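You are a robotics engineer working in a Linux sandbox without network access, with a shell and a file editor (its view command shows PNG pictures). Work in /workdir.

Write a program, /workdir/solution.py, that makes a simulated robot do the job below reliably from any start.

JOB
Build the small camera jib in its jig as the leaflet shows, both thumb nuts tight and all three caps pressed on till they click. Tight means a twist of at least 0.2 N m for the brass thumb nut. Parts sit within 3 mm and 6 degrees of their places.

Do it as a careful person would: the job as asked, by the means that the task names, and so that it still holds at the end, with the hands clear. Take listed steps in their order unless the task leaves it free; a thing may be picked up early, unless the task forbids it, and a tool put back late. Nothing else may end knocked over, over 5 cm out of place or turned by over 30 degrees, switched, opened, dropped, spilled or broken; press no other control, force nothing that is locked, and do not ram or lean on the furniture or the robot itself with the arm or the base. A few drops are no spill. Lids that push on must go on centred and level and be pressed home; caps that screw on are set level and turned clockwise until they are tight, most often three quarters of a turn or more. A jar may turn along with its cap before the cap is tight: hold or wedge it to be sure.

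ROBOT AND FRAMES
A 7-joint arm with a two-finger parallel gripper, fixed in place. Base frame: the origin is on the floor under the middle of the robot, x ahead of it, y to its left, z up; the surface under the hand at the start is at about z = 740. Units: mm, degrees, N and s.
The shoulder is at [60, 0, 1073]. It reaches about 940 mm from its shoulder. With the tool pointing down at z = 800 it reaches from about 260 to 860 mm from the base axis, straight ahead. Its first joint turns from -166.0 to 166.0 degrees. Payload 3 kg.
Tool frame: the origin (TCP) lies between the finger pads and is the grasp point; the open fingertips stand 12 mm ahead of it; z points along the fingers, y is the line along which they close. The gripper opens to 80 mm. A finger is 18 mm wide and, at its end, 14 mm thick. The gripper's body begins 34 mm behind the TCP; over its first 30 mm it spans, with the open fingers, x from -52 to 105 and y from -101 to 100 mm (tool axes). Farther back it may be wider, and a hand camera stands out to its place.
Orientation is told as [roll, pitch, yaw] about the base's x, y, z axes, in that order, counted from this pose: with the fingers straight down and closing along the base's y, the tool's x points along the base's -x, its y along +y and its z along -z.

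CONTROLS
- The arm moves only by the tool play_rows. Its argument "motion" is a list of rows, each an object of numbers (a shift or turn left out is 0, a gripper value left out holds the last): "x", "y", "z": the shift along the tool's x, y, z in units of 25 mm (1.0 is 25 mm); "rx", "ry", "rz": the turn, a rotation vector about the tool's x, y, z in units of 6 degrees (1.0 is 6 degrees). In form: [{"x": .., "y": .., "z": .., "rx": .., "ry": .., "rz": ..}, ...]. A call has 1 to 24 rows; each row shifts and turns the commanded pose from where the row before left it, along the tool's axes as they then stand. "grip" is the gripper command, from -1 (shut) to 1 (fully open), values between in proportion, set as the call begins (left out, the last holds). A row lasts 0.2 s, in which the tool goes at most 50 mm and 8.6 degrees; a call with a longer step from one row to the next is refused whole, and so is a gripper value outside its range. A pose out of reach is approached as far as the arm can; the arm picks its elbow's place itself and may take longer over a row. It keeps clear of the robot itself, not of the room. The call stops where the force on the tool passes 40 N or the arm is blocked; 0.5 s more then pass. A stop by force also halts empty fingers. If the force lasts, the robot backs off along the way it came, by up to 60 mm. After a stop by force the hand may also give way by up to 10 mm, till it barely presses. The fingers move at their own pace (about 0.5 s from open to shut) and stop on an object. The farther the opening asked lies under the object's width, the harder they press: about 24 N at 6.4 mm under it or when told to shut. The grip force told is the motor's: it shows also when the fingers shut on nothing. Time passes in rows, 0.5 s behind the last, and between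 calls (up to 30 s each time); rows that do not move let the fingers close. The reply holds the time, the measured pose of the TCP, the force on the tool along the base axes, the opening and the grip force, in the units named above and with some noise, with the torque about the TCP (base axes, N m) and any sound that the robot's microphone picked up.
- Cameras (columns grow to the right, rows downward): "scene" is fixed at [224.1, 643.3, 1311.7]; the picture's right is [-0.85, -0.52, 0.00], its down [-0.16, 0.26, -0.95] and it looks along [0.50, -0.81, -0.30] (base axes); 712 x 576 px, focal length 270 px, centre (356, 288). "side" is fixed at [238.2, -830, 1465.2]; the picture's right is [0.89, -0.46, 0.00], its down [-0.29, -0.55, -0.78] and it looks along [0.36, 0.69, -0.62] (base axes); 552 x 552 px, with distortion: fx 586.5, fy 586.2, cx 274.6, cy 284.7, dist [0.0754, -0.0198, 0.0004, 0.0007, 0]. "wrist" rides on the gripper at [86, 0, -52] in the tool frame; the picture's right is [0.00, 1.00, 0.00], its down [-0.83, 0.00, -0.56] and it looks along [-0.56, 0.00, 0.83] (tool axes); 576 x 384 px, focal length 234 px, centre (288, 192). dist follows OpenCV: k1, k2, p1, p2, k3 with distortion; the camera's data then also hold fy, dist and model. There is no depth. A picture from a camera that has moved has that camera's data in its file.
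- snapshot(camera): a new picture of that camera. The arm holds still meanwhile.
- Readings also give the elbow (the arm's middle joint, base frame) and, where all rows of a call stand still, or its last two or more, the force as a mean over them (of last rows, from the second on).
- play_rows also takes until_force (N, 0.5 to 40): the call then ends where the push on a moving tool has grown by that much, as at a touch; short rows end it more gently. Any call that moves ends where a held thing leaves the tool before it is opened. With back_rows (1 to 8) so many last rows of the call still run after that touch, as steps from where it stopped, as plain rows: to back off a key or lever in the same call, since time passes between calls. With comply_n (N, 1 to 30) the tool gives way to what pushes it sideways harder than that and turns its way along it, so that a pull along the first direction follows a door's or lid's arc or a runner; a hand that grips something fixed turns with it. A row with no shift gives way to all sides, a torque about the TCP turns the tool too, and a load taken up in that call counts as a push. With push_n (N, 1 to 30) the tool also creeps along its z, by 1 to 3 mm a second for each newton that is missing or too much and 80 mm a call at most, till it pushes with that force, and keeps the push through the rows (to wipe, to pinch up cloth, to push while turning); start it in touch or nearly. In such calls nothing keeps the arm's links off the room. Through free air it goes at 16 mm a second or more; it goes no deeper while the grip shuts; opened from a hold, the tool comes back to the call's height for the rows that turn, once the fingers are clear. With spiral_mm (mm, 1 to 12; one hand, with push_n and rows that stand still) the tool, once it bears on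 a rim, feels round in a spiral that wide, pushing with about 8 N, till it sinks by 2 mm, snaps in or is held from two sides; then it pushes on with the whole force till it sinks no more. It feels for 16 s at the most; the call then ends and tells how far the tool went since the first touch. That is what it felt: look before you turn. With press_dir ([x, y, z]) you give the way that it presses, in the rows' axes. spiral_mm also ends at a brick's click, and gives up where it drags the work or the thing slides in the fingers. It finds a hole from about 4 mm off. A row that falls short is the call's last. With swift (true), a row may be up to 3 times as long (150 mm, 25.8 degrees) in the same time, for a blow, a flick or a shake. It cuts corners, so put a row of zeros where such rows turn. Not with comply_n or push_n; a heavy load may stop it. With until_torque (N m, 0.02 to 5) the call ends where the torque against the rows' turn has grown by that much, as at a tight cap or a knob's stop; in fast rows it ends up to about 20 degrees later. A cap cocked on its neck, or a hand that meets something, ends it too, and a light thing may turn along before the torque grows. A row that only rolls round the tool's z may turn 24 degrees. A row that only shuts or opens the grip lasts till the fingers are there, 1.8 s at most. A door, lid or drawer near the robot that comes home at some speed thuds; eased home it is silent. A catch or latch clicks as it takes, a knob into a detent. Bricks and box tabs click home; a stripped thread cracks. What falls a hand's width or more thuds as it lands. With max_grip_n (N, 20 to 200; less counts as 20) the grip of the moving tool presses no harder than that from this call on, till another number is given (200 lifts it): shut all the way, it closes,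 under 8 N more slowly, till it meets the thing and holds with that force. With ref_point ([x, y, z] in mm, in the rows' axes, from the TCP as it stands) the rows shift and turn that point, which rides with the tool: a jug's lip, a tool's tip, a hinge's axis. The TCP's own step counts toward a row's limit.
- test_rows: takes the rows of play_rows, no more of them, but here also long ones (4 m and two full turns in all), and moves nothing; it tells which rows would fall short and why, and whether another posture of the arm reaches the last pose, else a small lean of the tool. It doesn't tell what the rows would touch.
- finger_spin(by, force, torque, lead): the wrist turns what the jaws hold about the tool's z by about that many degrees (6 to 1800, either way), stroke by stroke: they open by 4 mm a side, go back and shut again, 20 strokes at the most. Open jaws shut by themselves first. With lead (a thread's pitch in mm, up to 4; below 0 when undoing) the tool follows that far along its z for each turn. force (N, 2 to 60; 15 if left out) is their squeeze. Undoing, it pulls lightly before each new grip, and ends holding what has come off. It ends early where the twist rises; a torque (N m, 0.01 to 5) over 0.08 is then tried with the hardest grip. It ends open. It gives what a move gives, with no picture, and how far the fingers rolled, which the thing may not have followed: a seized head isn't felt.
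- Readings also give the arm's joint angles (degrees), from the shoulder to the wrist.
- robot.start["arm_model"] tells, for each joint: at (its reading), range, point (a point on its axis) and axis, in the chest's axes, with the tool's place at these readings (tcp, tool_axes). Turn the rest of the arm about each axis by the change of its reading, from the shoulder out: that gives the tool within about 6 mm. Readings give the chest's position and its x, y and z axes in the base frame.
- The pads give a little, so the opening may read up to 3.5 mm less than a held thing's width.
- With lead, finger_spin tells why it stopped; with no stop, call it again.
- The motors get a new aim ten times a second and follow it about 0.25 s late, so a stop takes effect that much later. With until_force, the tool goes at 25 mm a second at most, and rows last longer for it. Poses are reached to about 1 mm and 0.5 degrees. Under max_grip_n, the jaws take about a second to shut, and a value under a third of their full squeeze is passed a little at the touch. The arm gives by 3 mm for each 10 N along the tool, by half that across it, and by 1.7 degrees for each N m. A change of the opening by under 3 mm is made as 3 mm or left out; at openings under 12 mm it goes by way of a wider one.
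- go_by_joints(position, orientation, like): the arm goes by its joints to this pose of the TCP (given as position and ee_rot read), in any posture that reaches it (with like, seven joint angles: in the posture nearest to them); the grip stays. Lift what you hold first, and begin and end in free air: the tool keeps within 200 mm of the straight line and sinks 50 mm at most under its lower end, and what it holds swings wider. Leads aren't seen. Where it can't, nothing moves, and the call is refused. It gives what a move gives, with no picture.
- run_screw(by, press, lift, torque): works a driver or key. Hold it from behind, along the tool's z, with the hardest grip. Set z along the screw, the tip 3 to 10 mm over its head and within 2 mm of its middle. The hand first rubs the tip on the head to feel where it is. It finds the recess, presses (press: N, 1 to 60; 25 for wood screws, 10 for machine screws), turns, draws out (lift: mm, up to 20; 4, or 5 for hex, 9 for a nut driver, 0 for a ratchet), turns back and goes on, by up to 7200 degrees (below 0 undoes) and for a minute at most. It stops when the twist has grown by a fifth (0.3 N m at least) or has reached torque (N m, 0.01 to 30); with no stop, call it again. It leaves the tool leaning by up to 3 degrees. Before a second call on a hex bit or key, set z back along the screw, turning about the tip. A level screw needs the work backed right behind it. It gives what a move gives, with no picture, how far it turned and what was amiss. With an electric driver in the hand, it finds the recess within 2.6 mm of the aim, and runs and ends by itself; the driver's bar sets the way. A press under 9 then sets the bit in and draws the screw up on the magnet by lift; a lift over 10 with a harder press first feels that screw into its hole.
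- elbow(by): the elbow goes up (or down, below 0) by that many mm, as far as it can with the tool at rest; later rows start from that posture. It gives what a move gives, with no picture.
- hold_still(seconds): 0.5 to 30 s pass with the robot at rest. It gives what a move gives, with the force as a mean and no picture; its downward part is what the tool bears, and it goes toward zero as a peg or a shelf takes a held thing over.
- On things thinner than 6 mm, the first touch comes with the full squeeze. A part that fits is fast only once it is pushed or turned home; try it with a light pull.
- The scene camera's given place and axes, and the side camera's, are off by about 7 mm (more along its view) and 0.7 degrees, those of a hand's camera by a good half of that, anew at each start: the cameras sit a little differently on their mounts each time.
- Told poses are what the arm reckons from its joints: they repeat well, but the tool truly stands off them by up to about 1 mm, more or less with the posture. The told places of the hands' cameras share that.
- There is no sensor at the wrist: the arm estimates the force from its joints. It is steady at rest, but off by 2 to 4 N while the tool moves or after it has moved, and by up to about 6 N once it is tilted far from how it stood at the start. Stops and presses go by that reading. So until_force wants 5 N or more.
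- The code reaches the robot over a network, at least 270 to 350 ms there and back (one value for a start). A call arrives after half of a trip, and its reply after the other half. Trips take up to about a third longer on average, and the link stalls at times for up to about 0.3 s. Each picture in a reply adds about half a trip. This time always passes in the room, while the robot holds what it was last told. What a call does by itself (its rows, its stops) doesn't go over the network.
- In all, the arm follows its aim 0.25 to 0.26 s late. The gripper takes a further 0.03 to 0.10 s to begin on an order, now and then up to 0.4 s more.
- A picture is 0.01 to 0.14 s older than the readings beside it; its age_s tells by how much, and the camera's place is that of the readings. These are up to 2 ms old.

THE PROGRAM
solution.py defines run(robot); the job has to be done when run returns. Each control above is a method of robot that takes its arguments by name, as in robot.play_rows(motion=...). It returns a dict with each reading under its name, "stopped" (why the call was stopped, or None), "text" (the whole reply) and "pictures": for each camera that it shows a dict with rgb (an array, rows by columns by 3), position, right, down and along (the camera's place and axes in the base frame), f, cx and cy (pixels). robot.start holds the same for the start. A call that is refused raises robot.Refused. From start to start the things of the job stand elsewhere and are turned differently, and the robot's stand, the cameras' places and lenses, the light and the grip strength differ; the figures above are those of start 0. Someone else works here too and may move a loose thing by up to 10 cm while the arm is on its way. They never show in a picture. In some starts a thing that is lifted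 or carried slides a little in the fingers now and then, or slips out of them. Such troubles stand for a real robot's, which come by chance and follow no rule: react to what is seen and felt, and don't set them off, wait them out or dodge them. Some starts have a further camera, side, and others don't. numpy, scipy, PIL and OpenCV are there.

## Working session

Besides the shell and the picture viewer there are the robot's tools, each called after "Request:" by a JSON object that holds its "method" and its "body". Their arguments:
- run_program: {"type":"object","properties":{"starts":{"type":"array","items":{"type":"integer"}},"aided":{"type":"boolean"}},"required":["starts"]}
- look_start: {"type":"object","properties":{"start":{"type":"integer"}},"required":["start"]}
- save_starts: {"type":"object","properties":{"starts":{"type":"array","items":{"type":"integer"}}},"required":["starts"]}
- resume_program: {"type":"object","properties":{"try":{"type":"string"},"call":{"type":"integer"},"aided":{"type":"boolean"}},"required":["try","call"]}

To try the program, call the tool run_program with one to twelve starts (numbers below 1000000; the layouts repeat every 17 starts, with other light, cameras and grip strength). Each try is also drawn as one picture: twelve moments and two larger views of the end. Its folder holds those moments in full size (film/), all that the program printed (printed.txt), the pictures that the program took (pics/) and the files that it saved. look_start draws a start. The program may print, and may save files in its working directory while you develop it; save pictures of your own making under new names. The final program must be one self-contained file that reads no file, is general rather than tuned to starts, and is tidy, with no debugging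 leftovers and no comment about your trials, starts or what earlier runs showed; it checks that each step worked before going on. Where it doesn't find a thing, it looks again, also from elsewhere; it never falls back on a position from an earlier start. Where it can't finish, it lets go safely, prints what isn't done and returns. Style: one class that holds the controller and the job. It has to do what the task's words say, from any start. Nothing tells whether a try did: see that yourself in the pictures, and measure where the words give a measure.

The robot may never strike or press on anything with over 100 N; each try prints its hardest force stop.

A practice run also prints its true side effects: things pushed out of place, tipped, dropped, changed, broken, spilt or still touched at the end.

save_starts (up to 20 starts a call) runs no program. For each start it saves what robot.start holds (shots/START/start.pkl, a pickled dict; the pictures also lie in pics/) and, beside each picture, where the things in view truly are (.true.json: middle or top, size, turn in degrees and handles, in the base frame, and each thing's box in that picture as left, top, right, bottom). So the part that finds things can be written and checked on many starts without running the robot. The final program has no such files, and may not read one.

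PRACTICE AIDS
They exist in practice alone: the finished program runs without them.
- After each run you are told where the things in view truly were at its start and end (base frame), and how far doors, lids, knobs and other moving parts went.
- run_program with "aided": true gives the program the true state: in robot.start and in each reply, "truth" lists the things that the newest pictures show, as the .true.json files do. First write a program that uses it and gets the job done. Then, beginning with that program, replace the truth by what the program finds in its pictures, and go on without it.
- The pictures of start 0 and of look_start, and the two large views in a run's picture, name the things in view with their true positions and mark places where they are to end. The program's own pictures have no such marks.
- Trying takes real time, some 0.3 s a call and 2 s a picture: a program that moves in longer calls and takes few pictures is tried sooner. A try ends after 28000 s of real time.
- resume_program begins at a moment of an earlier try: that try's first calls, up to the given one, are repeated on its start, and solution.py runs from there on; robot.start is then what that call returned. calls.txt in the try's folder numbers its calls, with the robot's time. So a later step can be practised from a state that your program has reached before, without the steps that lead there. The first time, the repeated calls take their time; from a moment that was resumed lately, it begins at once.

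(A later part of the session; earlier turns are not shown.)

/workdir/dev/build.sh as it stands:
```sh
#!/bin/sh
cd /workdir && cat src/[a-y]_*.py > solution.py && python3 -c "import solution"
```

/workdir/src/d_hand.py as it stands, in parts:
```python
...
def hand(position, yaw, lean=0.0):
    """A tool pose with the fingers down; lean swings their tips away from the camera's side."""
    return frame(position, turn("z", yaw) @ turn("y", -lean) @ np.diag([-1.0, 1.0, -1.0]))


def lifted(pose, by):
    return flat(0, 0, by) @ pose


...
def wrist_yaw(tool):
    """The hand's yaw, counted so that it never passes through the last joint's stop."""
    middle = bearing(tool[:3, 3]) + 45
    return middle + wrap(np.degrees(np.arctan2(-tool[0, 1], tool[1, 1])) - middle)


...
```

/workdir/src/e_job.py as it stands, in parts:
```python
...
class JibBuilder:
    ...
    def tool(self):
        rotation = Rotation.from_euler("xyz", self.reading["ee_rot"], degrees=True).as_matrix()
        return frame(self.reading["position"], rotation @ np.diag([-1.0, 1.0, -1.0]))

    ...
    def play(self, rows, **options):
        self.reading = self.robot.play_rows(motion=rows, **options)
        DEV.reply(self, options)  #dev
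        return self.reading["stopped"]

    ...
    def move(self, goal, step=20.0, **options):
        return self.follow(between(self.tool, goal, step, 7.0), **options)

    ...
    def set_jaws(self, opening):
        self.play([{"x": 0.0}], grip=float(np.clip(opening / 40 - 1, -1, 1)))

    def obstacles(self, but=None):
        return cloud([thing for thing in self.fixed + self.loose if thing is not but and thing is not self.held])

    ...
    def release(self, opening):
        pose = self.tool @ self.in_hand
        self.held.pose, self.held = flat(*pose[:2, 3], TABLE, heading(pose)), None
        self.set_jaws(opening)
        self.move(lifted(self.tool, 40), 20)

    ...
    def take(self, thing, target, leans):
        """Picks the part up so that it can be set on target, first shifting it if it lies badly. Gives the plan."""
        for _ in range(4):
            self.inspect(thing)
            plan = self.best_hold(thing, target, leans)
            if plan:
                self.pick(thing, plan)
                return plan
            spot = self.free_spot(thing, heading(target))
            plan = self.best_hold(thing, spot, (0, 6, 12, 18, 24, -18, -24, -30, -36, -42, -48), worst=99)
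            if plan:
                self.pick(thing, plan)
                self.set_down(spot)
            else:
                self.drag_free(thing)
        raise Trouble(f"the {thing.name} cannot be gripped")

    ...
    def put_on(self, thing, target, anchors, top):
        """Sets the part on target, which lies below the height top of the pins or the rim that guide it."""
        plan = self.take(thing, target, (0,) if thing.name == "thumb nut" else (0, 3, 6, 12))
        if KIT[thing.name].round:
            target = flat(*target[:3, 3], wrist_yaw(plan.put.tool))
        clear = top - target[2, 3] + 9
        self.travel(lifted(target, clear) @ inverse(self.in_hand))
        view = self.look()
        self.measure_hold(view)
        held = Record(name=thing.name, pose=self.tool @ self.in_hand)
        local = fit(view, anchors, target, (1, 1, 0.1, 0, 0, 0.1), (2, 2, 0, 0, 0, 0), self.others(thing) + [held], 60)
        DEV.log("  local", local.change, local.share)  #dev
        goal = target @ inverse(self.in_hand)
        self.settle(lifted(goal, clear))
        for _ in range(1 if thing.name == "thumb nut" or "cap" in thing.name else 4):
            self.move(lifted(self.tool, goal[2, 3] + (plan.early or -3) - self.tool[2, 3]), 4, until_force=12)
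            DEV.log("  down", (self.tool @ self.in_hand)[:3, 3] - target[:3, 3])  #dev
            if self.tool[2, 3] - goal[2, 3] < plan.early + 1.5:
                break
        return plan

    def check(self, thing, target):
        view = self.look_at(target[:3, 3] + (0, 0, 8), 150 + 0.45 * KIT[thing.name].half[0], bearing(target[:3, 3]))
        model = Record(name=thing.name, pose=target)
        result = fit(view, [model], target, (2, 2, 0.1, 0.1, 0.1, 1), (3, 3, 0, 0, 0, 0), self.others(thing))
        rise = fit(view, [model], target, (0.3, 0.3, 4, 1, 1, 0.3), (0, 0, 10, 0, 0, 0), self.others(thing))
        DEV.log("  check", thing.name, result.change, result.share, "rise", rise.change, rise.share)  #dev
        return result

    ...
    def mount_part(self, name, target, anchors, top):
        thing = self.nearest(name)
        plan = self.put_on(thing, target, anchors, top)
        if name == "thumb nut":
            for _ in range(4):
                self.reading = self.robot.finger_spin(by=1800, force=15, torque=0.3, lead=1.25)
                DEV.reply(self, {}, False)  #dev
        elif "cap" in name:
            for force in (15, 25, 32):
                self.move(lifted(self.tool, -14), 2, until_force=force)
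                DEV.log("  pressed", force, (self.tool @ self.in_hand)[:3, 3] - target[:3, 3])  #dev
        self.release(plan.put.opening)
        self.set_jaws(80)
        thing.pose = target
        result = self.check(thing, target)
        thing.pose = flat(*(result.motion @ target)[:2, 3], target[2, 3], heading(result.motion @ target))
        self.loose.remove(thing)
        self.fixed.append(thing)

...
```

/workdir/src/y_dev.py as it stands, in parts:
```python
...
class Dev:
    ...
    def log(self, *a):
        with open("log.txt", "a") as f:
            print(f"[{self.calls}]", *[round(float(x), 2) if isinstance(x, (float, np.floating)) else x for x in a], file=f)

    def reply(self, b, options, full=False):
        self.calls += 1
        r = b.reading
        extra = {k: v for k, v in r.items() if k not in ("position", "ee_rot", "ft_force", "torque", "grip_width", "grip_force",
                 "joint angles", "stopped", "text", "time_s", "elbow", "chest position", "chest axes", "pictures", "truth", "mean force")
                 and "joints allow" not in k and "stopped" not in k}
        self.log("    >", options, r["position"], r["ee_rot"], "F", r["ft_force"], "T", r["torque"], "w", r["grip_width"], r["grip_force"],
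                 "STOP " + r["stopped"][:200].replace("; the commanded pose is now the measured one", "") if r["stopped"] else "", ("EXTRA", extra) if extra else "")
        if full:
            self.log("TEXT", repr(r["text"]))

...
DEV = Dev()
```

```bash
cd /workdir && awk '/STEP 8/,0' runs/012_start7/log.txt | grep -E "STEP|pick|hold|local|down|check|STOP|EXTRA|pressed" | cut -c1-330
```

```text
[194] STEP 8 thumb nut t 374.5
[197]   pick thumb nut 0 5.0 lean 12 yaw 0.0 -0.0 open 41.4 early 0 cost 10.01
[204]     > {'until_force': 7} [579.7, 50.5, 758.7] [0.0, -12.0, -9.1] F [1.4, -1.0, 2.2] T [0.07, 0.26, 0.16] w 25.2 20.8 STOP stopped in row 6: the force on the tool changed by as much as was asked; the commanded pose now lies on the row's line, as far along as the tool got 
[209]   pick thumb nut 0 5.0 lean 0 yaw 0.0 -0.0 open 41.4 early 0 cost 6.43
[216]   hold [ 0.18  0.77 -0.06 -0.05 -0.21 -0.  ] 0.71 wide [-0.35  0.92  0.34 -0.08 -1.27 -0.  ] 0.76
[216]   local [-0.12  0.16 -0.   -0.   -0.   -0.02] 0.85
[219]     > {'until_force': 12} [792.6, -75.1, 809.3] [0.3, -0.1, -0.2] F [-0.2, -2.5, 0.9] T [0.16, 0.23, 0.1] w 25.2 20.9 STOP stopped in row 6: the force on the tool changed by as much as was asked; the commanded pose now lies on the row's line, as far along as the tool got 
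[219]   down [ 0.1  -0.76  6.7 ]
[220]     > {} [791.4, -76.2, 806.4] [0.7, 0.5, -121.6] F [2.1, -2.4, 0.8] T [0.28, 0.3, 0.08] w 39.1 0.1  ('EXTRA', {'fingers rolled': 1020.0, 'strokes': 7})
[221]     > {} [791.5, -76.3, 802.8] [0.4, 0.1, -122.9] F [2.0, -1.0, 0.1] T [0.03, 0.35, 0.09] w 39.1 0.2  ('EXTRA', {'fingers rolled': 1080.0, 'strokes': 7})
[222]     > {} [791.9, -75.5, 802.3] [0.0, -0.7, -16.7] F [0.4, -1.4, -0.2] T [0.01, 0.12, 0.12] w 39.1 0.1 STOP the twist at the wrist rose to the torque asked for ('EXTRA', {'fingers rolled': 415.0, 'strokes': 7})
[223]     > {} [792.2, -75.5, 802.0] [0.2, -0.5, -84.5] F [1.6, -0.2, 0.1] T [-0.07, 0.36, -0.01] w 39.4 0.1  ('EXTRA', {'fingers rolled': 608.0, 'strokes': 7})
[228]   check thumb nut [-0.14 -0.19  0.    0.    0.    0.  ] 0.87 rise [-0.05 -0.08 -0.09  0.4   0.02  0.  ] 0.89
[228] STEP 9 thumb nut t 675.5
[231]   pick thumb nut 0 5.0 lean 0 yaw 15.0 -0.0 open 41.4 early 0 cost 6.4
[238]   hold [ 0.46  0.35 -0.03 -0.01 -0.06 -0.  ] 0.57 wide [ 1.08  0.24 -0.5  -0.   -0.59 -0.  ] 0.5
[238]   local [ 0.57 -0.05  0.   -0.   -0.   -0.05] 0.94
[241]     > {'until_force': 12} [737.2, -75.2, 810.1] [-0.2, 0.2, -0.2] F [1.4, -2.0, 3.1] T [0.16, 0.25, 0.05] w 25.5 20.9 STOP stopped in row 4: the force on the tool changed by as much as was asked; the commanded pose now lies on the row's line, as far along as the tool got 
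[241]   down [-0.25 -1.15  7.5 ]
[242]     > {} [736.9, -75.0, 807.1] [-0.1, -0.1, -130.8] F [0.5, -2.1, 0.4] T [0.18, 0.14, 0.03] w 39.4 0.1  ('EXTRA', {'fingers rolled': 1030.0, 'strokes': 7})
[243]     > {} [737.6, -75.8, 804.4] [-0.3, 0.4, -131.5] F [2.9, -3.1, 0.9] T [0.28, 0.37, -0.09] w 40.1 0.1  ('EXTRA', {'fingers rolled': 1080.0, 'strokes': 7})
[244]     > {} [737.7, -75.9, 804.1] [-0.1, 0.7, -131.6] F [0.1, -1.6, -0.1] T [0.09, 0.13, -0.13] w 39.1 0.1  ('EXTRA', {'fingers rolled': 900.0, 'strokes': 6})
[245]     > {} [737.3, -74.0, 803.9] [0.0, 0.8, -131.6] F [0.2, -1.8, 0.0] T [0.08, 0.16, -0.03] w 39.1 0.0  ('EXTRA', {'fingers rolled': 720.0, 'strokes': 7})
[250]   check thumb nut [ 0.08 -0.2   0.01 -0.   -0.   -0.  ] 0.98 rise [-0.07 -0.14  0.37  0.17 -0.37  0.  ] 0.98
[250] STEP 10 pin cap t 961.6
[253]   pick pin cap 0 3.5 lean 6 yaw -45.0 -30.0 open 36 early 0 cost 11.5
[261]   hold [-0.2   0.18 -0.04 -0.03 -0.12  0.  ] 0.58 wide [ 4.16  0.06 -4.88  0.01 10.85 -0.  ] 0.63
[261]   local [ 0.58 -0.02 -0.   -0.    0.   -0.01] 0.59
[264]     > {'until_force': 12} [792.0, -315.0, 807.5] [0.5, -6.2, -30.4] F [0.8, 0.0, -4.5] T [-0.12, 0.14, 0.05] w 19.0 21.2 STOP stopped in row 6: the force on the tool changed by as much as was asked; the commanded pose now lies on the row's line, as far along as the tool got ('EXTRA', {'heard': 'snap'})
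[264]   down [-0.45 -0.21  5.2 ]
[265]     > {'until_force': 15} [793.1, -315.2, 806.4] [0.5, -6.3, -30.4] F [0.4, 0.1, 0.4] T [-0.06, 0.22, 0.06] w 19.0 21.6 STOP stopped in row 7: the force on the tool changed by as much as was asked; the commanded pose now lies on the row's line, as far along as the tool got 
[265]   pressed 15 [ 0.67 -0.42  4.1 ]
[266]   pressed 25 [ 0.79 -1.    3.5 ]
[267]     > {'until_force': 32} [794.5, -316.2, 802.9] [1.2, -6.6, -30.4] F [-3.6, 1.5, 4.8] T [0.16, 0.43, 0.16] w 19.4 21.4 STOP stopped in row 7: the force on the tool passed its limit at 42 N (the readings are from after the stop) ('EXTRA', {'stops so far': '1, the hardest at 42 N'})
[267]   pressed 32 [ 2.24 -1.3   0.61]
[268]     > {'grip': -0.30000000000000004} [794.5, -316.3, 803.2] [1.2, -6.5, -30.4] F [2.7, -1.9, 1.8] T [0.04, 0.5, 0.08] w 28.6 0.0  ('EXTRA', {'stops so far': '1, the hardest at 42 N'})
[269]     > {} [795.6, -316.8, 841.6] [1.2, -6.5, -30.4] F [1.3, -2.4, 0.7] T [0.18, 0.11, -0.06] w 28.2 0.3  ('EXTRA', {'stops so far': '1, the hardest at 42 N'})
[270]     > {'grip': 1.0} [795.3, -316.9, 841.7] [1.3, -6.8, -30.4] F [1.4, -0.5, 0.7] T [0.06, 0.15, -0.05] w 79.9 0.0  ('EXTRA', {'stops so far': '1, the hardest at 42 N'})
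[271]     > {} [777.4, -307.1, 867.9] [-0.5, -12.1, -22.9] F [3.4, -2.2, 1.0] T [0.19, 0.44, -0.06] w 79.9 0.2  ('EXTRA', {'stops so far': '1, the hardest at 42 N'})
[272]   check pin cap [ 5.17 -1.71  0.01 -0.    0.   -0.  ] 0.7 rise [ 0.1   0.07  5.65 -0.96 -0.39 -0.  ] 0.77
[272] STEP 11 pin cap t 999.2
[273]     > {'grip': 1.0} [777.3, -307.3, 867.8] [-0.5, -12.0, -23.0] F [3.0, -2.4, 1.4] T [0.23, 0.41, -0.05] w 79.9 0.0  ('EXTRA', {'stops so far': '1, the hardest at 42 N'})
[274]     > {} [611.4, -527.3, 822.6] [0.2, 0.2, -43.8] F [1.8, -0.7, 0.9] T [-0.03, 0.33, 0.05] w 79.9 0.1  ('EXTRA', {'stops so far': '1, the hardest at 42 N'})
[275]   pick pin cap 0 3.5 lean 0 yaw -45.0 -30.0 open 36 early 0 cost 8.35
[276]     > {} [613.3, -526.4, 780.3] [-0.3, 0.1, -45.2] F [1.7, -1.4, 0.1] T [0.03, 0.39, -0.09] w 79.9 0.0  ('EXTRA', {'stops so far': '1, the hardest at 42 N'})
[277]     > {'grip': -0.09999999999999998} [613.3, -526.2, 779.7] [-0.3, 0.1, -45.2] F [1.5, -0.5, 1.0] T [-0.01, 0.37, -0.03] w 35.7 0.0  ('EXTRA', {'stops so far': '1, the hardest at 42 N'})
[278]     > {} [612.4, -528.0, 780.9] [0.4, -0.3, -45.2] F [0.7, -1.0, 0.5] T [0.01, 0.31, -0.01] w 35.7 0.1  ('EXTRA', {'stops so far': '1, the hardest at 42 N'})
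[279]     > {} [612.6, -526.9, 780.2] [-0.2, 0.2, -44.6] F [-0.5, -1.0, 0.1] T [-0.03, 0.17, 0.07] w 35.7 0.1  ('EXTRA', {'stops so far': '1, the hardest at 42 N'})
[280]     > {'until_force': 10} [612.5, -527.6, 755.5] [0.2, 0.0, -45.0] F [2.3, -1.7, 1.6] T [0.12, 0.29, 0.04] w 35.7 0.0  ('EXTRA', {'stops so far': '1, the hardest at 42 N'})
[281]     > {'grip': -1.0} [612.6, -527.3, 755.6] [0.2, 0.0, -45.0] F [2.5, -1.7, 1.2] T [0.13, 0.33, 0.03] w 19.0 20.7  ('EXTRA', {'stops so far': '1, the hardest at 42 N'})
[282]     > {} [737.5, -315.6, 821.1] [0.1, 0.1, -30.2] F [2.0, -1.8, -0.5] T [0.1, 0.34, 0.0] w 19.0 21.5  ('EXTRA', {'stops so far': '1, the hardest at 42 N'})
[283]   hold [-1.01  0.33 -0.05 -0.05 -0.2  -0.  ] 0.7 wide [-1.47  0.44  0.3  -0.04 -1.45 -0.  ] 0.77
[283]   local [1.85 1.47 0.01 0.   0.   0.01] 0.73
[284]     > {} [738.0, -313.0, 821.9] [-0.3, -0.3, -29.7] F [0.2, -1.3, 1.4] T [-0.01, 0.07, 0.0] w 19.0 20.8  ('EXTRA', {'stops so far': '1, the hardest at 42 N'})
[285]     > {} [737.3, -314.3, 821.3] [0.1, 0.2, -30.3] F [2.7, -2.0, 0.1] T [0.05, 0.31, 0.02] w 19.0 21.2  ('EXTRA', {'stops so far': '1, the hardest at 42 N'})
[286]     > {'until_force': 12} [738.2, -314.8, 805.1] [0.1, -0.2, -30.2] F [2.2, -1.8, 2.2] T [0.14, 0.25, -0.14] w 19.0 21.1 STOP stopped in row 6: the force on the tool changed by as much as was asked; the commanded pose now lies on the row's line, as far along as the tool got ('EXTRA', {'stops so far': '1, the hardest at 42 
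[286]   down [ 0.74 -0.27  3.5 ]
[287]     > {'until_force': 15} [738.1, -314.8, 803.9] [0.3, -0.1, -30.2] F [0.9, -1.7, 3.3] T [0.18, 0.2, -0.19] w 19.0 20.9 STOP stopped in row 6: the force on the tool changed by as much as was asked; the commanded pose now lies on the row's line, as far along as the tool got ('EXTRA', {'heard': 'snap', 'stops so far': '1, th
[287]   pressed 15 [ 0.65 -0.21  2.3 ]
[288]     > {'until_force': 25} [737.9, -315.2, 802.7] [0.2, -0.6, -30.3] F [-5.1, 1.0, 23.3] T [0.12, 0.37, -0.18] w 19.4 20.4  ('EXTRA', {'stops so far': '1, the hardest at 42 N'})
[288]   pressed 25 [ 0.55 -0.7   1.1 ]
[289]     > {'until_force': 32} [738.6, -315.0, 800.8] [0.5, -0.2, -30.2] F [0.9, -1.2, 2.0] T [0.19, 0.23, -0.11] w 19.4 20.7 STOP stopped in row 4: the force on the tool changed by as much as was asked; the commanded pose now lies on the row's line, as far along as the tool got ('EXTRA', {'stops so far': '1, the hardest at 42 
[289]   pressed 32 [ 1.2  -0.38 -0.8 ]
[290]     > {'grip': -0.30000000000000004} [737.8, -315.0, 801.0] [0.0, 0.2, -30.2] F [1.1, -2.1, 2.8] T [0.0, 0.3, -0.18] w 27.9 0.1  ('EXTRA', {'stops so far': '1, the hardest at 42 N'})
[291]     > {} [736.6, -314.6, 838.6] [0.0, 0.3, -30.2] F [1.6, -1.0, 0.0] T [-0.01, 0.42, 0.04] w 28.2 0.1  ('EXTRA', {'stops so far': '1, the hardest at 42 N'})
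[292]     > {'grip': 1.0} [736.9, -314.8, 839.1] [0.0, 0.3, -30.2] F [1.8, -1.8, -0.1] T [0.06, 0.46, 0.04] w 79.9 0.2  ('EXTRA', {'stops so far': '1, the hardest at 42 N'})
[293]     > {} [736.2, -314.0, 870.0] [0.0, -0.3, -24.9] F [0.9, -1.5, 0.9] T [0.02, 0.25, -0.01] w 79.9 0.1  ('EXTRA', {'stops so far': '1, the hardest at 42 N'})
[294]   check pin cap [ 3.34 -0.07  0.02 -0.   -0.01 -0.  ] 0.8 rise [ 0.33  0.72  3.89 -1.18  0.41  0.  ] 0.79
[294] STEP 12 large counterweight t 1035.6
[295]     > {'grip': 1.0} [736.9, -314.4, 870.1] [0.0, -0.4, -25.0] F [0.8, -0.6, -0.3] T [-0.13, 0.26, -0.02] w 79.9 0.1  ('EXTRA', {'stops so far': '1, the hardest at 42 N'})
[296]     > {} [597.3, 155.4, 831.5] [0.3, 0.0, 16.1] F [0.7, -1.3, 0.8] T [0.05, 0.19, -0.08] w 79.9 0.0  ('EXTRA', {'stops so far': '1, the hardest at 42 N'})
[297]   pick large counterweight 0 2.5 lean 0 yaw 15.0 60.0 open 72 early 0 cost 6.43
[298]     > {} [602.7, 156.6, 778.9] [0.0, 0.5, 15.2] F [2.5, -2.5, 1.4] T [0.08, 0.44, 0.03] w 79.9 0.1  ('EXTRA', {'stops so far': '1, the hardest at 42 N'})
[299]     > {'grip': 0.8} [602.7, 156.5, 779.1] [0.0, 0.4, 15.2] F [2.6, -2.5, 1.5] T [0.08, 0.44, 0.04] w 72.1 0.1  ('EXTRA', {'stops so far': '1, the hardest at 42 N'})
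[300]     > {} [603.1, 157.1, 779.9] [0.0, -0.3, 15.2] F [1.0, -1.6, 0.0] T [0.03, 0.22, -0.09] w 72.1 0.0  ('EXTRA', {'stops so far': '1, the hardest at 42 N'})
[301]     > {} [603.0, 156.6, 779.4] [0.0, -0.3, 14.6] F [1.7, -1.3, 0.9] T [-0.07, 0.29, -0.09] w 72.1 0.0  ('EXTRA', {'stops so far': '1, the hardest at 42 N'})
[302]     > {'until_force': 10} [603.1, 157.3, 753.9] [-0.1, 0.2, 15.1] F [-1.2, -1.0, 0.8] T [0.05, 0.02, 0.05] w 72.1 0.2  ('EXTRA', {'stops so far': '1, the hardest at 42 N'})
[303]     > {'grip': -1.0} [603.2, 157.2, 754.1] [-0.1, 0.2, 15.1] F [-1.1, -1.7, 1.1] T [0.05, 0.13, 0.04] w 54.7 20.3  ('EXTRA', {'stops so far': '1, the hardest at 42 N'})
[304]     > {} [738.3, 55.6, 846.0] [-0.1, 0.0, 59.7] F [0.1, -0.3, -2.2] T [-0.01, 0.26, 0.03] w 54.7 21.5  ('EXTRA', {'stops so far': '1, the hardest at 42 N'})
[305]   hold [-0.72  0.79  0.06 -0.11 -0.31  0.  ] 0.8 wide [-1.26  0.68 -0.19 -0.16  0.94  0.  ] 0.79
[305]   local [-0.57  2.68  0.   -0.    0.    0.05] 0.54
[306]     > {} [738.2, 55.6, 846.4] [0.1, 0.0, 60.1] F [1.1, -1.2, -1.2] T [0.11, 0.35, -0.04] w 54.7 20.9  ('EXTRA', {'stops so far': '1, the hardest at 42 N'})
[307]     > {'until_force': 12} [739.7, 55.7, 837.5] [0.1, 0.0, 60.2] F [1.9, -0.4, 1.1] T [0.04, 0.45, 0.1] w 54.7 20.7 STOP stopped in row 6: the force on the tool changed by as much as was asked; the commanded pose now lies on the row's line, as far along as the tool got ('EXTRA', {'stops so far': '1, the hardest at 42 N'})
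[307]   down [ 1.16  0.25 37.4 ]
[308]     > {'until_force': 12} [739.3, 55.6, 837.5] [0.1, 0.0, 60.1] F [1.0, -2.8, 0.6] T [0.25, 0.26, -0.05] w 54.7 20.9 STOP stopped in row 4: the force on the tool changed by as much as was asked; the commanded pose now lies on the row's line, as far along as the tool got ('EXTRA', {'stops so far': '1, the hardest at 42 N'})
[308]   down [ 0.76  0.15 37.4 ]
[309]     > {'until_force': 12} [738.7, 55.9, 837.2] [0.2, 0.0, 60.2] F [0.3, -2.8, -1.0] T [0.3, 0.41, -0.06] w 54.7 21.1 STOP stopped in row 4: the force on the tool changed by as much as was asked; the commanded pose now lies on the row's line, as far along as the tool got ('EXTRA', {'stops so far': '1, the hardest at 42 N'})
[309]   down [ 0.14  0.46 37.1 ]
[310]     > {'until_force': 12} [738.2, 55.1, 800.6] [0.0, -0.2, 60.1] F [-1.8, -2.3, 5.0] T [0.12, 0.2, 0.1] w 54.7 20.4  ('EXTRA', {'stops so far': '1, the hardest at 42 N'})
[310]   down [-0.29 -0.32  0.5 ]
[311]     > {'grip': 0.6000000000000001} [738.4, 55.2, 800.3] [0.0, -0.2, 60.2] F [1.1, -0.9, 0.6] T [0.01, 0.18, 0.06] w 63.9 0.0  ('EXTRA', {'stops so far': '1, the hardest at 42 N'})
[312]     > {} [738.2, 55.3, 837.7] [0.4, 0.2, 60.1] F [2.9, -1.6, 0.2] T [0.18, 0.52, -0.06] w 63.9 0.0  ('EXTRA', {'stops so far': '1, the hardest at 42 N'})
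[313]     > {'grip': 1.0} [738.3, 55.4, 837.4] [0.4, 0.2, 60.2] F [2.9, -1.6, 0.2] T [0.18, 0.52, -0.06] w 79.9 0.1  ('EXTRA', {'stops so far': '1, the hardest at 42 N'})
[314]     > {} [733.2, 55.3, 876.1] [0.1, -0.3, 4.8] F [2.0, -1.0, 0.4] T [0.08, 0.38, -0.06] w 79.9 0.0  ('EXTRA', {'stops so far': '1, the hardest at 42 N'})
[315]   check large counterweight [-1.3   0.66 -0.05  0.01  0.03 -0.  ] 0.76 rise [-0.37  0.74 -1.43  0.33 -0.42  0.  ] 0.79
[315] STEP 13 small counterweight t 1072.5
[316]     > {'grip': 1.0} [733.2, 55.2, 876.1] [0.1, -0.3, 4.8] F [1.6, -1.7, -0.1] T [0.14, 0.32, -0.06] w 79.9 0.1  ('EXTRA', {'stops so far': '1, the hardest at 42 N'})
[317]     > {} [648.5, 303.6, 826.7] [0.1, 0.1, 27.1] F [0.9, -1.0, 0.5] T [-0.04, 0.17, 0.1] w 79.9 0.0  ('EXTRA', {'stops so far': '1, the hardest at 42 N'})
[318]   pick small counterweight 0 2.5 lean 0 yaw 30.0 0.0 open 60 early 0 cost 9.91
[319]     > {} [650.4, 304.5, 779.3] [-0.4, -0.2, 29.9] F [0.7, -0.8, -0.3] T [0.01, 0.26, 0.07] w 79.9 0.1  ('EXTRA', {'stops so far': '1, the hardest at 42 N'})
[320]     > {'grip': 0.5} [650.2, 304.0, 778.8] [-0.4, -0.2, 30.0] F [1.5, -1.0, -0.7] T [0.06, 0.37, 0.06] w 59.8 0.0  ('EXTRA', {'stops so far': '1, the hardest at 42 N'})
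[321]     > {} [651.1, 306.0, 779.6] [0.1, 0.1, 30.0] F [1.9, -1.8, 0.4] T [0.13, 0.34, 0.01] w 59.8 0.1  ('EXTRA', {'stops so far': '1, the hardest at 42 N'})
[322]     > {'until_force': 10} [651.7, 305.4, 754.7] [0.1, 0.1, 30.0] F [0.7, -2.2, 1.7] T [0.18, 0.15, 0.02] w 59.8 0.1  ('EXTRA', {'stops so far': '1, the hardest at 42 N'})
[323]     > {'grip': -1.0} [651.8, 305.4, 754.4] [0.0, 0.1, 29.9] F [0.5, -2.2, 1.6] T [0.13, 0.1, 0.0] w 42.8 20.9  ('EXTRA', {'stops so far': '1, the hardest at 42 N'})
[324]     > {} [740.2, 55.4, 846.0] [-0.1, 0.2, 0.3] F [1.6, -1.6, 0.0] T [0.06, 0.38, -0.03] w 42.8 21.3  ('EXTRA', {'stops so far': '1, the hardest at 42 N'})
[325]   hold [ 0.71  0.8   0.07 -0.06 -0.28  0.01] 0.72 wide [ 1.59  0.18 -1.34 -0.06  2.1   0.  ] 0.63
[325]   local [-0.02  1.19 -0.   -0.    0.    0.02] 0.85
[326]     > {} [739.1, 55.8, 847.4] [0.4, -0.1, -0.1] F [0.9, -1.8, -0.3] T [0.13, 0.28, -0.08] w 42.8 20.6  ('EXTRA', {'stops so far': '1, the hardest at 42 N'})
[327]     > {} [738.4, 55.2, 846.6] [-0.1, 0.2, -0.2] F [0.4, -1.8, -0.5] T [0.14, 0.26, -0.11] w 42.8 20.9  ('EXTRA', {'stops so far': '1, the hardest at 42 N'})
[328]     > {'until_force': 12} [739.1, 55.7, 815.1] [-0.3, 0.0, -0.2] F [-1.5, 0.7, 5.7] T [-0.14, 0.1, 0.04] w 42.8 20.7  ('EXTRA', {'stops so far': '1, the hardest at 42 N'})
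[328]   down [0.03 0.24 0.7 ]
[329]     > {'grip': 0.30000000000000004} [738.9, 55.6, 815.2] [-0.3, -0.1, -0.2] F [0.3, -0.1, 1.0] T [-0.01, 0.03, 0.04] w 52.0 0.0  ('EXTRA', {'stops so far': '1, the hardest at 42 N'})
[330]     > {} [738.1, 55.0, 851.6] [-0.3, 0.0, -0.2] F [0.5, -0.8, -0.5] T [-0.18, 0.16, -0.05] w 52.0 0.1  ('EXTRA', {'stops so far': '1, the hardest at 42 N'})
[331]     > {'grip': 1.0} [738.5, 55.2, 852.0] [-0.3, -0.1, -0.2] F [0.4, -1.4, -0.3] T [-0.15, 0.15, -0.05] w 79.9 0.0  ('EXTRA', {'stops so far': '1, the hardest at 42 N'})
[332]     > {} [735.0, 54.1, 887.6] [-0.2, 0.0, 5.1] F [1.8, -1.0, 1.3] T [0.08, 0.36, 0.01] w 79.9 0.0  ('EXTRA', {'stops so far': '1, the hardest at 42 N'})
[333]   check small counterweight [-1.32  0.83 -0.01  0.   -0.02 -0.  ] 0.87 rise [-0.37  0.7  -1.29 -0.61 -2.12 -0.  ] 0.98
[333] STEP 14 post cap t 1101.2
[334]     > {'grip': 1.0} [735.0, 54.3, 887.6] [-0.2, 0.1, 5.0] F [1.9, -1.1, 1.3] T [0.1, 0.37, 0.01] w 79.9 0.1  ('EXTRA', {'stops so far': '1, the hardest at 42 N'})
[335]     > {} [619.9, 236.8, 827.3] [0.3, 0.0, 22.5] F [0.5, -1.6, 0.1] T [0.03, 0.09, 0.02] w 79.9 0.2  ('EXTRA', {'stops so far': '1, the hardest at 42 N'})
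[336]   pick post cap 0 4.0 lean 0 yaw 30.0 0.0 open 44 early 0 cost 7.95
[337]     > {} [621.0, 236.4, 780.3] [0.0, -0.2, 30.1] F [1.5, -1.7, 0.9] T [0.17, 0.31, -0.02] w 79.9 0.1  ('EXTRA', {'stops so far': '1, the hardest at 42 N'})
[338]     > {'grip': 0.10000000000000009} [620.7, 236.3, 780.2] [0.0, -0.2, 30.1] F [1.8, -1.9, 1.0] T [0.21, 0.33, -0.01] w 43.9 0.0  ('EXTRA', {'stops so far': '1, the hardest at 42 N'})
[339]     > {} [621.4, 237.1, 781.7] [0.0, -0.2, 30.1] F [2.1, -0.9, 1.4] T [0.12, 0.39, -0.06] w 43.9 0.1  ('EXTRA', {'stops so far': '1, the hardest at 42 N'})
[340]     > {} [620.8, 237.6, 780.2] [-0.2, 0.3, 30.1] F [0.8, -1.8, 1.0] T [0.21, 0.28, 0.02] w 43.9 0.1  ('EXTRA', {'stops so far': '1, the hardest at 42 N'})
[341]     > {'until_force': 10} [621.2, 236.8, 756.5] [0.0, -0.1, 30.1] F [1.4, -1.3, 0.8] T [0.05, 0.32, -0.01] w 43.9 0.0  ('EXTRA', {'stops so far': '1, the hardest at 42 N'})
[342]     > {'grip': -1.0} [621.1, 237.0, 756.9] [0.0, -0.1, 30.1] F [1.1, -1.5, 1.4] T [0.05, 0.25, -0.02] w 27.2 20.7  ('EXTRA', {'stops so far': '1, the hardest at 42 N'})
[343]     > {} [738.1, 54.6, 848.3] [0.3, 0.1, -0.2] F [1.5, -0.9, 0.0] T [-0.01, 0.38, -0.05] w 27.2 21.4  ('EXTRA', {'stops so far': '1, the hardest at 42 N'})
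[344]   hold [ 0.6   0.42 -0.   -0.03 -0.18  0.  ] 0.69 wide [ 2.13  0.31 -2.24 -0.04  4.58  0.  ] 0.72
[344]   local [ 0.13 -0.28 -0.   -0.   -0.    0.01] 0.76
[345]     > {} [738.2, 55.6, 849.3] [0.2, 0.1, -0.1] F [1.3, -2.0, 1.2] T [0.05, 0.34, -0.06] w 27.2 21.1  ('EXTRA', {'stops so far': '1, the hardest at 42 N'})
[346]     > {'until_force': 12} [739.5, 55.6, 837.4] [-0.1, 0.0, -0.2] F [2.6, -2.6, 2.1] T [0.25, 0.46, -0.01] w 27.2 20.8 STOP stopped in row 6: the force on the tool changed by as much as was asked; the commanded pose now lies on the row's line, as far along as the tool got ('EXTRA', {'stops so far': '1, the hardest at 42 N'}
[346]   down [0.92 0.19 8.5 ]
[347]     > {'until_force': 15} [738.9, 55.7, 831.1] [-0.2, -0.3, -0.2] F [-1.4, -0.6, 3.3] T [0.05, 0.17, 0.05] w 27.2 21.2 STOP stopped in row 7: the force on the tool changed by as much as was asked; the commanded pose now lies on the row's line, as far along as the tool got ('EXTRA', {'stops so far': '1, the hardest at 42 N'
[347]   pressed 15 [0.41 0.26 2.2 ]
[348]     > {'until_force': 25} [739.7, 55.6, 825.3] [-0.3, -0.2, 0.0] F [-3.1, -1.5, 18.4] T [0.01, 0.28, 0.06] w 27.5 21.0  ('EXTRA', {'heard': 'snap', 'stops so far': '1, the hardest at 42 N'})
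[348]   pressed 25 [ 1.18  0.13 -3.6 ]
[349]     > {'until_force': 32} [740.1, 55.4, 823.9] [-0.7, -0.1, -0.1] F [-2.2, 0.2, 5.3] T [-0.08, 0.42, 0.02] w 27.5 21.3 STOP stopped in row 7: the force on the tool passed its limit at 41 N (the readings are from after the stop) ('EXTRA', {'stops so far': '2, the hardest at 42 N'})
[349]   pressed 32 [ 1.55 -0.19 -5.  ]
[350]     > {'grip': -0.09999999999999998} [739.9, 55.3, 824.4] [-0.6, -0.2, -0.1] F [1.5, -0.9, 2.4] T [0.04, 0.37, 0.02] w 36.4 0.0  ('EXTRA', {'stops so far': '2, the hardest at 42 N'})
[351]     > {} [741.2, 55.8, 862.6] [-0.7, -0.2, -0.1] F [0.2, -2.2, -0.6] T [0.09, 0.23, -0.12] w 36.4 0.1  ('EXTRA', {'stops so far': '2, the hardest at 42 N'})
[352]     > {'grip': 1.0} [741.4, 55.7, 862.9] [-0.7, -0.2, -0.1] F [0.6, -2.0, -1.4] T [0.07, 0.27, -0.13] w 79.9 0.0  ('EXTRA', {'stops so far': '2, the hardest at 42 N'})
[353]     > {} [736.5, 55.5, 896.9] [0.2, 0.1, 4.7] F [2.1, 0.5, 0.4] T [-0.05, 0.43, -0.09] w 79.9 0.1  ('EXTRA', {'stops so far': '2, the hardest at 42 N'})
[354]   check post cap [-2.29  1.1  -0.   -0.01 -0.01 -0.  ] 0.79 rise [-0.26  0.67 -2.44 -1.39 -1.56 -0.  ] 0.83
```

View /workdir/runs/012_start7/film.png

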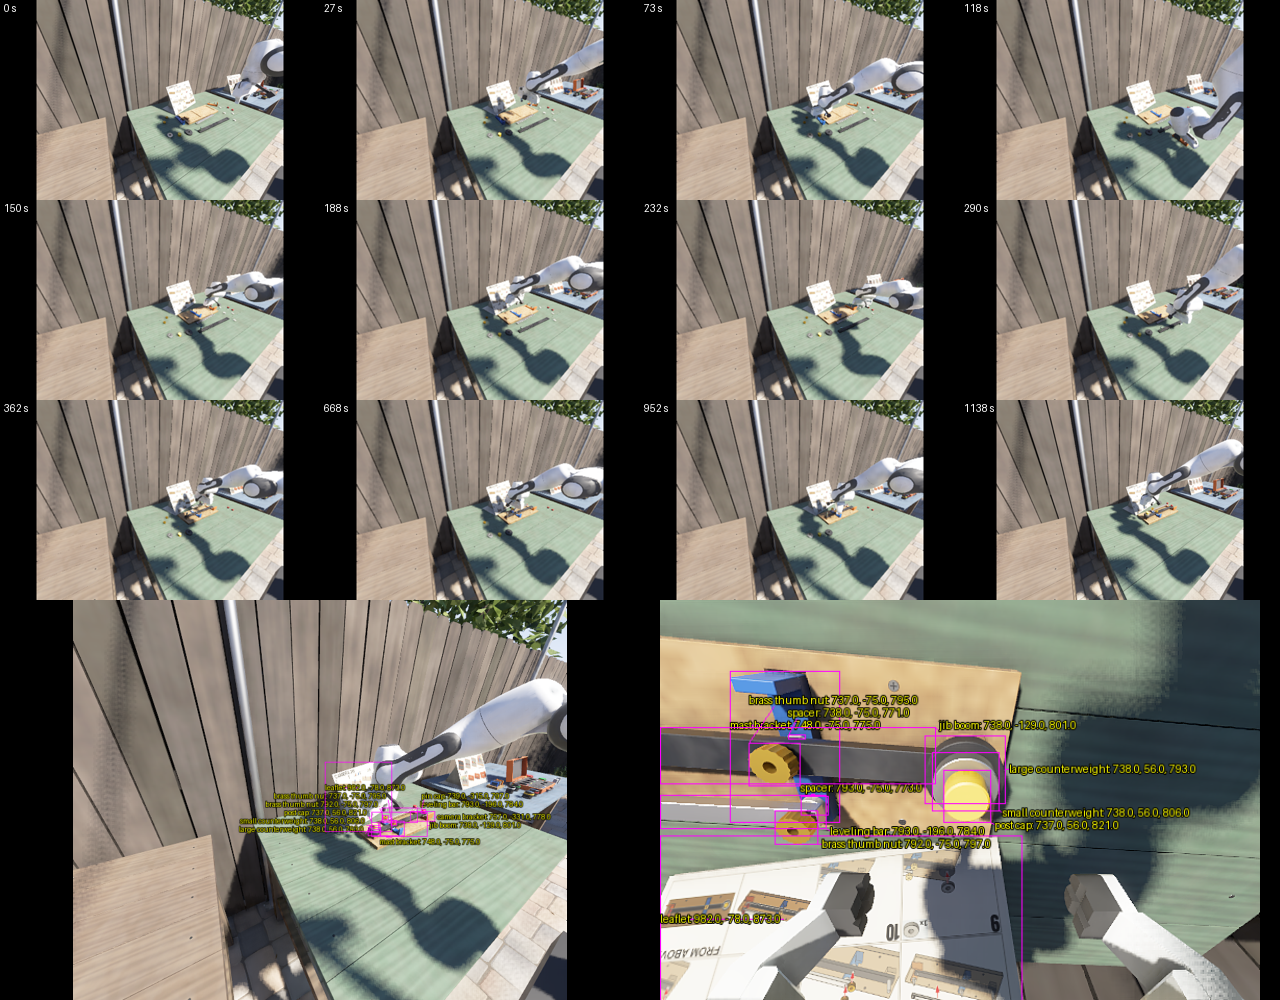

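```bash
cd /workdir
python3 - <<'EOF'
p='src/e_job.py'; s=open(p).read()
a=s.index('        for _ in range(1 if thing.name == "thumb nut"'); b=s.index('        return plan\n\n    def check')
s=s[:a]+'''        if "cap" in thing.name:
            self.move(lifted(goal, 5), 3)
            for force in (10, 16, 22, 28):
                self.push(force, **({"comply_n": 3} if len(self.fixed) % 2 else {}))
                DEV.log("  pressed", force, (self.tool @ self.in_hand)[:3, 3] - target[:3, 3])  #dev
                if self.reading.get("heard"):
                    break
            self.push(3)
            return plan
        for attempt in range(1 if thing.name == "thumb nut" else 3):
            if attempt == 1 and not plan.early:
                self.push(10, spiral_mm=4)
                DEV.log("TEXT", self.reading["text"].split("chest axes")[1])
            else:
                self.move(lifted(self.tool, goal[2, 3] + (plan.early or -3) - self.tool[2, 3]), 4, until_force=12)
            DEV.log("  down", (self.tool @ self.in_hand)[:3, 3] - target[:3, 3])  #dev
            if self.tool[2, 3] - goal[2, 3] < plan.early + 1.5:
                break
'''+s[b:]
a=s.index('            for _ in range(4):\n                self.reading = self.robot.finger_spin'); b=s.index('        self.release(plan.put.opening)\n        self.set_jaws(80)')
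s=s[:a]+'''            self.screw_down(target)
'''+s[b:]
s=s.replace('''    def obstacles(self, but=None):''','''    def push(self, force, rows=8, **options):
        """Presses straight down with the force."""
        self.play([{"x": 0.0}] * rows, push_n=force, press_dir=(-self.tool[2, :3]).tolist(), **options)

    def roll(self, angle, step, **options):
        """Turns the hand about its own axis, clockwise as seen from above."""
        count = int(np.ceil(abs(angle) / step))
        return self.play([{"rz": angle / count / 6}] * count, **options)

    def obstacles(self, but=None):''')
s=s.replace('''    def check(self, thing, target):''','''    def screw_down(self, target):
        limit = {"max_grip_n": 20} if len(self.fixed) % 2 else {}
        for stroke in range(20):
            stop = self.roll(wrist_yaw(self.tool) + 95, 8, push_n=8, until_torque=0.25, **limit)
            DEV.log("  stroke", stroke, stop)
            if stop:
                for _ in range(10):
                    self.roll(2, 1)
                self.play([{"x": 0.0}] * 3)
                self.set_jaws(36)
                self.play([{"x": 0.0}] * 3)
                self.set_jaws(0)
                self.roll(20, 1, until_torque=0.35)
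                self.play([{"x": 0.0}] * 3, max_grip_n=200)
                return
            self.set_jaws(36)
            self.roll(wrist_yaw(self.tool) - 90, 20)
            self.move(hand((*self.tool[:2, 3], target[2, 3] + 19), 90))
            self.set_jaws(0)

    def check(self, thing, target):''')
open(p,'w').write(s)
p='src/y_dev.py'; s=open(p).read()
s=s.replace('''and "stopped" not in k}''','''and "stopped" not in k and "stops so far" not in k}''')
s=s.replace('''r["stopped"][:200].replace("; the commanded pose is now the measured one", "")''','''r["stopped"].split("; the commanded")[0].replace("the force on the tool changed by as much as was asked", "force").replace("stopped in ", "")''')
s=s.replace('''self.log("    >", options,''','''self.log("    >", " ".join(f"{k}={v:.2g}" for k, v in options.items() if k != "press_dir"),''')
open(p,'w').write(s)
EOF
dev/build.sh
```

```text
(no output)
```

Request:
{"method": "run_program", "body": {"starts": [3,7]}}

```text
start 3: the program crashed; ended at 170 s after 85 calls; force stops 1, the hardest at 40 N; side effects: none; picture: runs/013_start3/film.png
truly, at the start (base frame, mm): mast bracket middle [831.0, 157.0, 761.0], turned -122.0 degrees; camera bracket middle [750.0, -449.0, 763.0], turned -88.0 degrees; spacer middle [590.0, -294.0, 744.0], turned -99.0 degrees; spacer middle [446.0, -336.0, 744.0], turned -64.0 degrees; spacer middle [522.0, -372.0, 744.0], turned -124.0 degrees; spacer middle [597.0, -443.0, 744.0], turned -107.0 degrees; jib boom middle [535.0, -100.0, 765.0], turned -91.0 degrees; leveling bar middle [627.0, -53.0, 746.0], turned -103.0 degrees; large counterweight middle [473.0, 18.0, 747.0], turned -86.0 degrees; small counterweight middle [686.0, 126.0, 746.0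], turned -95.0 degrees; brass thumb nut middle [630.0, 125.0, 748.0], turned -101.0 degrees; pin cap middle [629.0, -516.0, 747.0], turned -92.0 degrees; brass thumb nut middle [822.0, 242.0, 748.0], turned -110.0 degrees; pin cap middle [717.0, -528.0, 747.0], turned -76.0 degrees; post cap middle [537.0, 166.0, 748.0], turned -117.0 degrees
truly, at the end (base frame, mm): mast bracket middle [748.0, -75.0, 773.0], turned -90.0 degrees; camera bracket middle [756.0, -331.0, 775.0], turned -90.0 degrees; spacer middle [793.0, -75.0, 770.0], turned -69.0 degrees; spacer middle [446.0, -336.0, 744.0], turned -64.0 degrees; spacer middle [523.0, -371.0, 744.0], turned -124.0 degrees; spacer middle [597.0, -443.0, 744.0], turned -107.0 degrees; jib boom middle [535.0, -100.0, 765.0], turned -91.0 degrees; leveling bar middle [627.0, -53.0, 746.0], turned -103.0 degrees; large counterweight middle [473.0, 18.0, 747.0], turned -86.0 degrees; small counterweight middle [686.0, 126.0, 746.0], turned -95.0 degrees; brass thumb nut middle [630.0, 125.0, 748.0], turned -101.0 degrees; pin cap middle [629.0, -516.0, 747.0], turned -92.0 degrees; brass thumb nut middle [822.0, 242.0, 748.0], turned -110.0 degrees; pin cap middle [717.0, -528.0, 747.0], turned -76.0 degrees; post cap middle [537.0, 166.0, 748.0], turned -117.0 degrees
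Traceback (most recent call last):
  File "solution.py", line 1053, in run
    JibBuilder(robot).build()
    ~~~~~~~~~~~~~~~~~~~~~~~^^
  File "solution.py", line 1049, in build
    self.mount_part(*step)
    ~~~~~~~~~~~~~~~^^^^^^^
  File "solution.py", line 1013, in mount_part
    plan = self.put_on(thing, target, anchors, top)
  File "solution.py", line 942, in put_on
    plan = self.take(thing, target, (0,) if thing.name == "thumb nut" else (0, 3, 6, 12))
  File "solution.py", line 927, in take
    self.pick(thing, plan)
    ~~~~~~~~~^^^^^^^^^^^^^
  File "solution.py", line 862, in pick
    raise Trouble(f"the {thing.name} did not get between the fingers")
<run_path>.Trouble: the spacer did not get between the fingers

start 7: the program ran to its end; ended at 741 s after 393 calls; force stops 0; side effects: none; picture: runs/013_start7/film.png
truly, at the start (base frame, mm): mast bracket middle [758.0, 118.0, 761.0], turned -96.0 degrees; camera bracket middle [807.0, -448.0, 763.0], turned -58.0 degrees; spacer middle [715.0, -459.0, 744.0], turned -56.0 degrees; spacer middle [508.0, -345.0, 744.0], turned -57.0 degrees; spacer middle [625.0, -385.0, 744.0], turned -67.0 degrees; spacer middle [576.0, -455.0, 744.0], turned -119.0 degrees; jib boom middle [561.0, -120.0, 765.0], turned -92.0 degrees; leveling bar middle [653.0, -113.0, 746.0], turned -87.0 degrees; large counterweight middle [604.0, 157.0, 747.0], turned -85.0 degrees; small counterweight middle [652.0, 305.0, 746.0], turned -116.0 degrees; brass thumb nut middle [847.0, 204.0, 748.0], turned -100.0 degrees; pin cap middle [614.0, -528.0, 747.0], turned -113.0 degrees; brass thumb nut middle [796.0, 263.0, 748.0], turned -117.0 degrees; pin cap middle [666.0, -539.0, 747.0], turned -67.0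 degrees; post cap middle [622.0, 237.0, 748.0], turned -107.0 degrees
truly, at the end (base frame, mm): mast bracket middle [748.0, -75.0, 773.0], turned -90.0 degrees; camera bracket middle [756.0, -331.0, 775.0], turned -90.0 degrees; spacer middle [793.0, -314.0, 770.0], turned -26.0 degrees; spacer middle [739.0, -74.0, 770.0], turned -9.0 degrees; spacer middle [794.0, -74.0, 770.0], turned -39.0 degrees; spacer middle [738.0, -314.0, 770.0], turned -75.0 degrees; jib boom middle [738.0, -129.0, 799.0], turned -90.0 degrees; leveling bar middle [793.0, -195.0, 780.0], turned -90.0 degrees; large counterweight middle [739.0, 56.0, 793.0], turned -41.0 degrees; small counterweight middle [739.0, 57.0, 806.0], turned -146.0 degrees; brass thumb nut middle [793.0, -75.0, 799.0], turned -145.0 degrees; pin cap middle [738.0, -315.0, 794.0], turned -99.0 degrees; brass thumb nut middle [738.0, -75.0, 799.0], turned 36.0 degrees; pin cap middle [793.0, -315.0, 794.0], turned -51.0 degrees; post cap middle [739.0, 56.0, 821.0], turned -138.0 degrees; leaflet middle [982.0, -78.0, 873.0], turned -76.0 degrees
```

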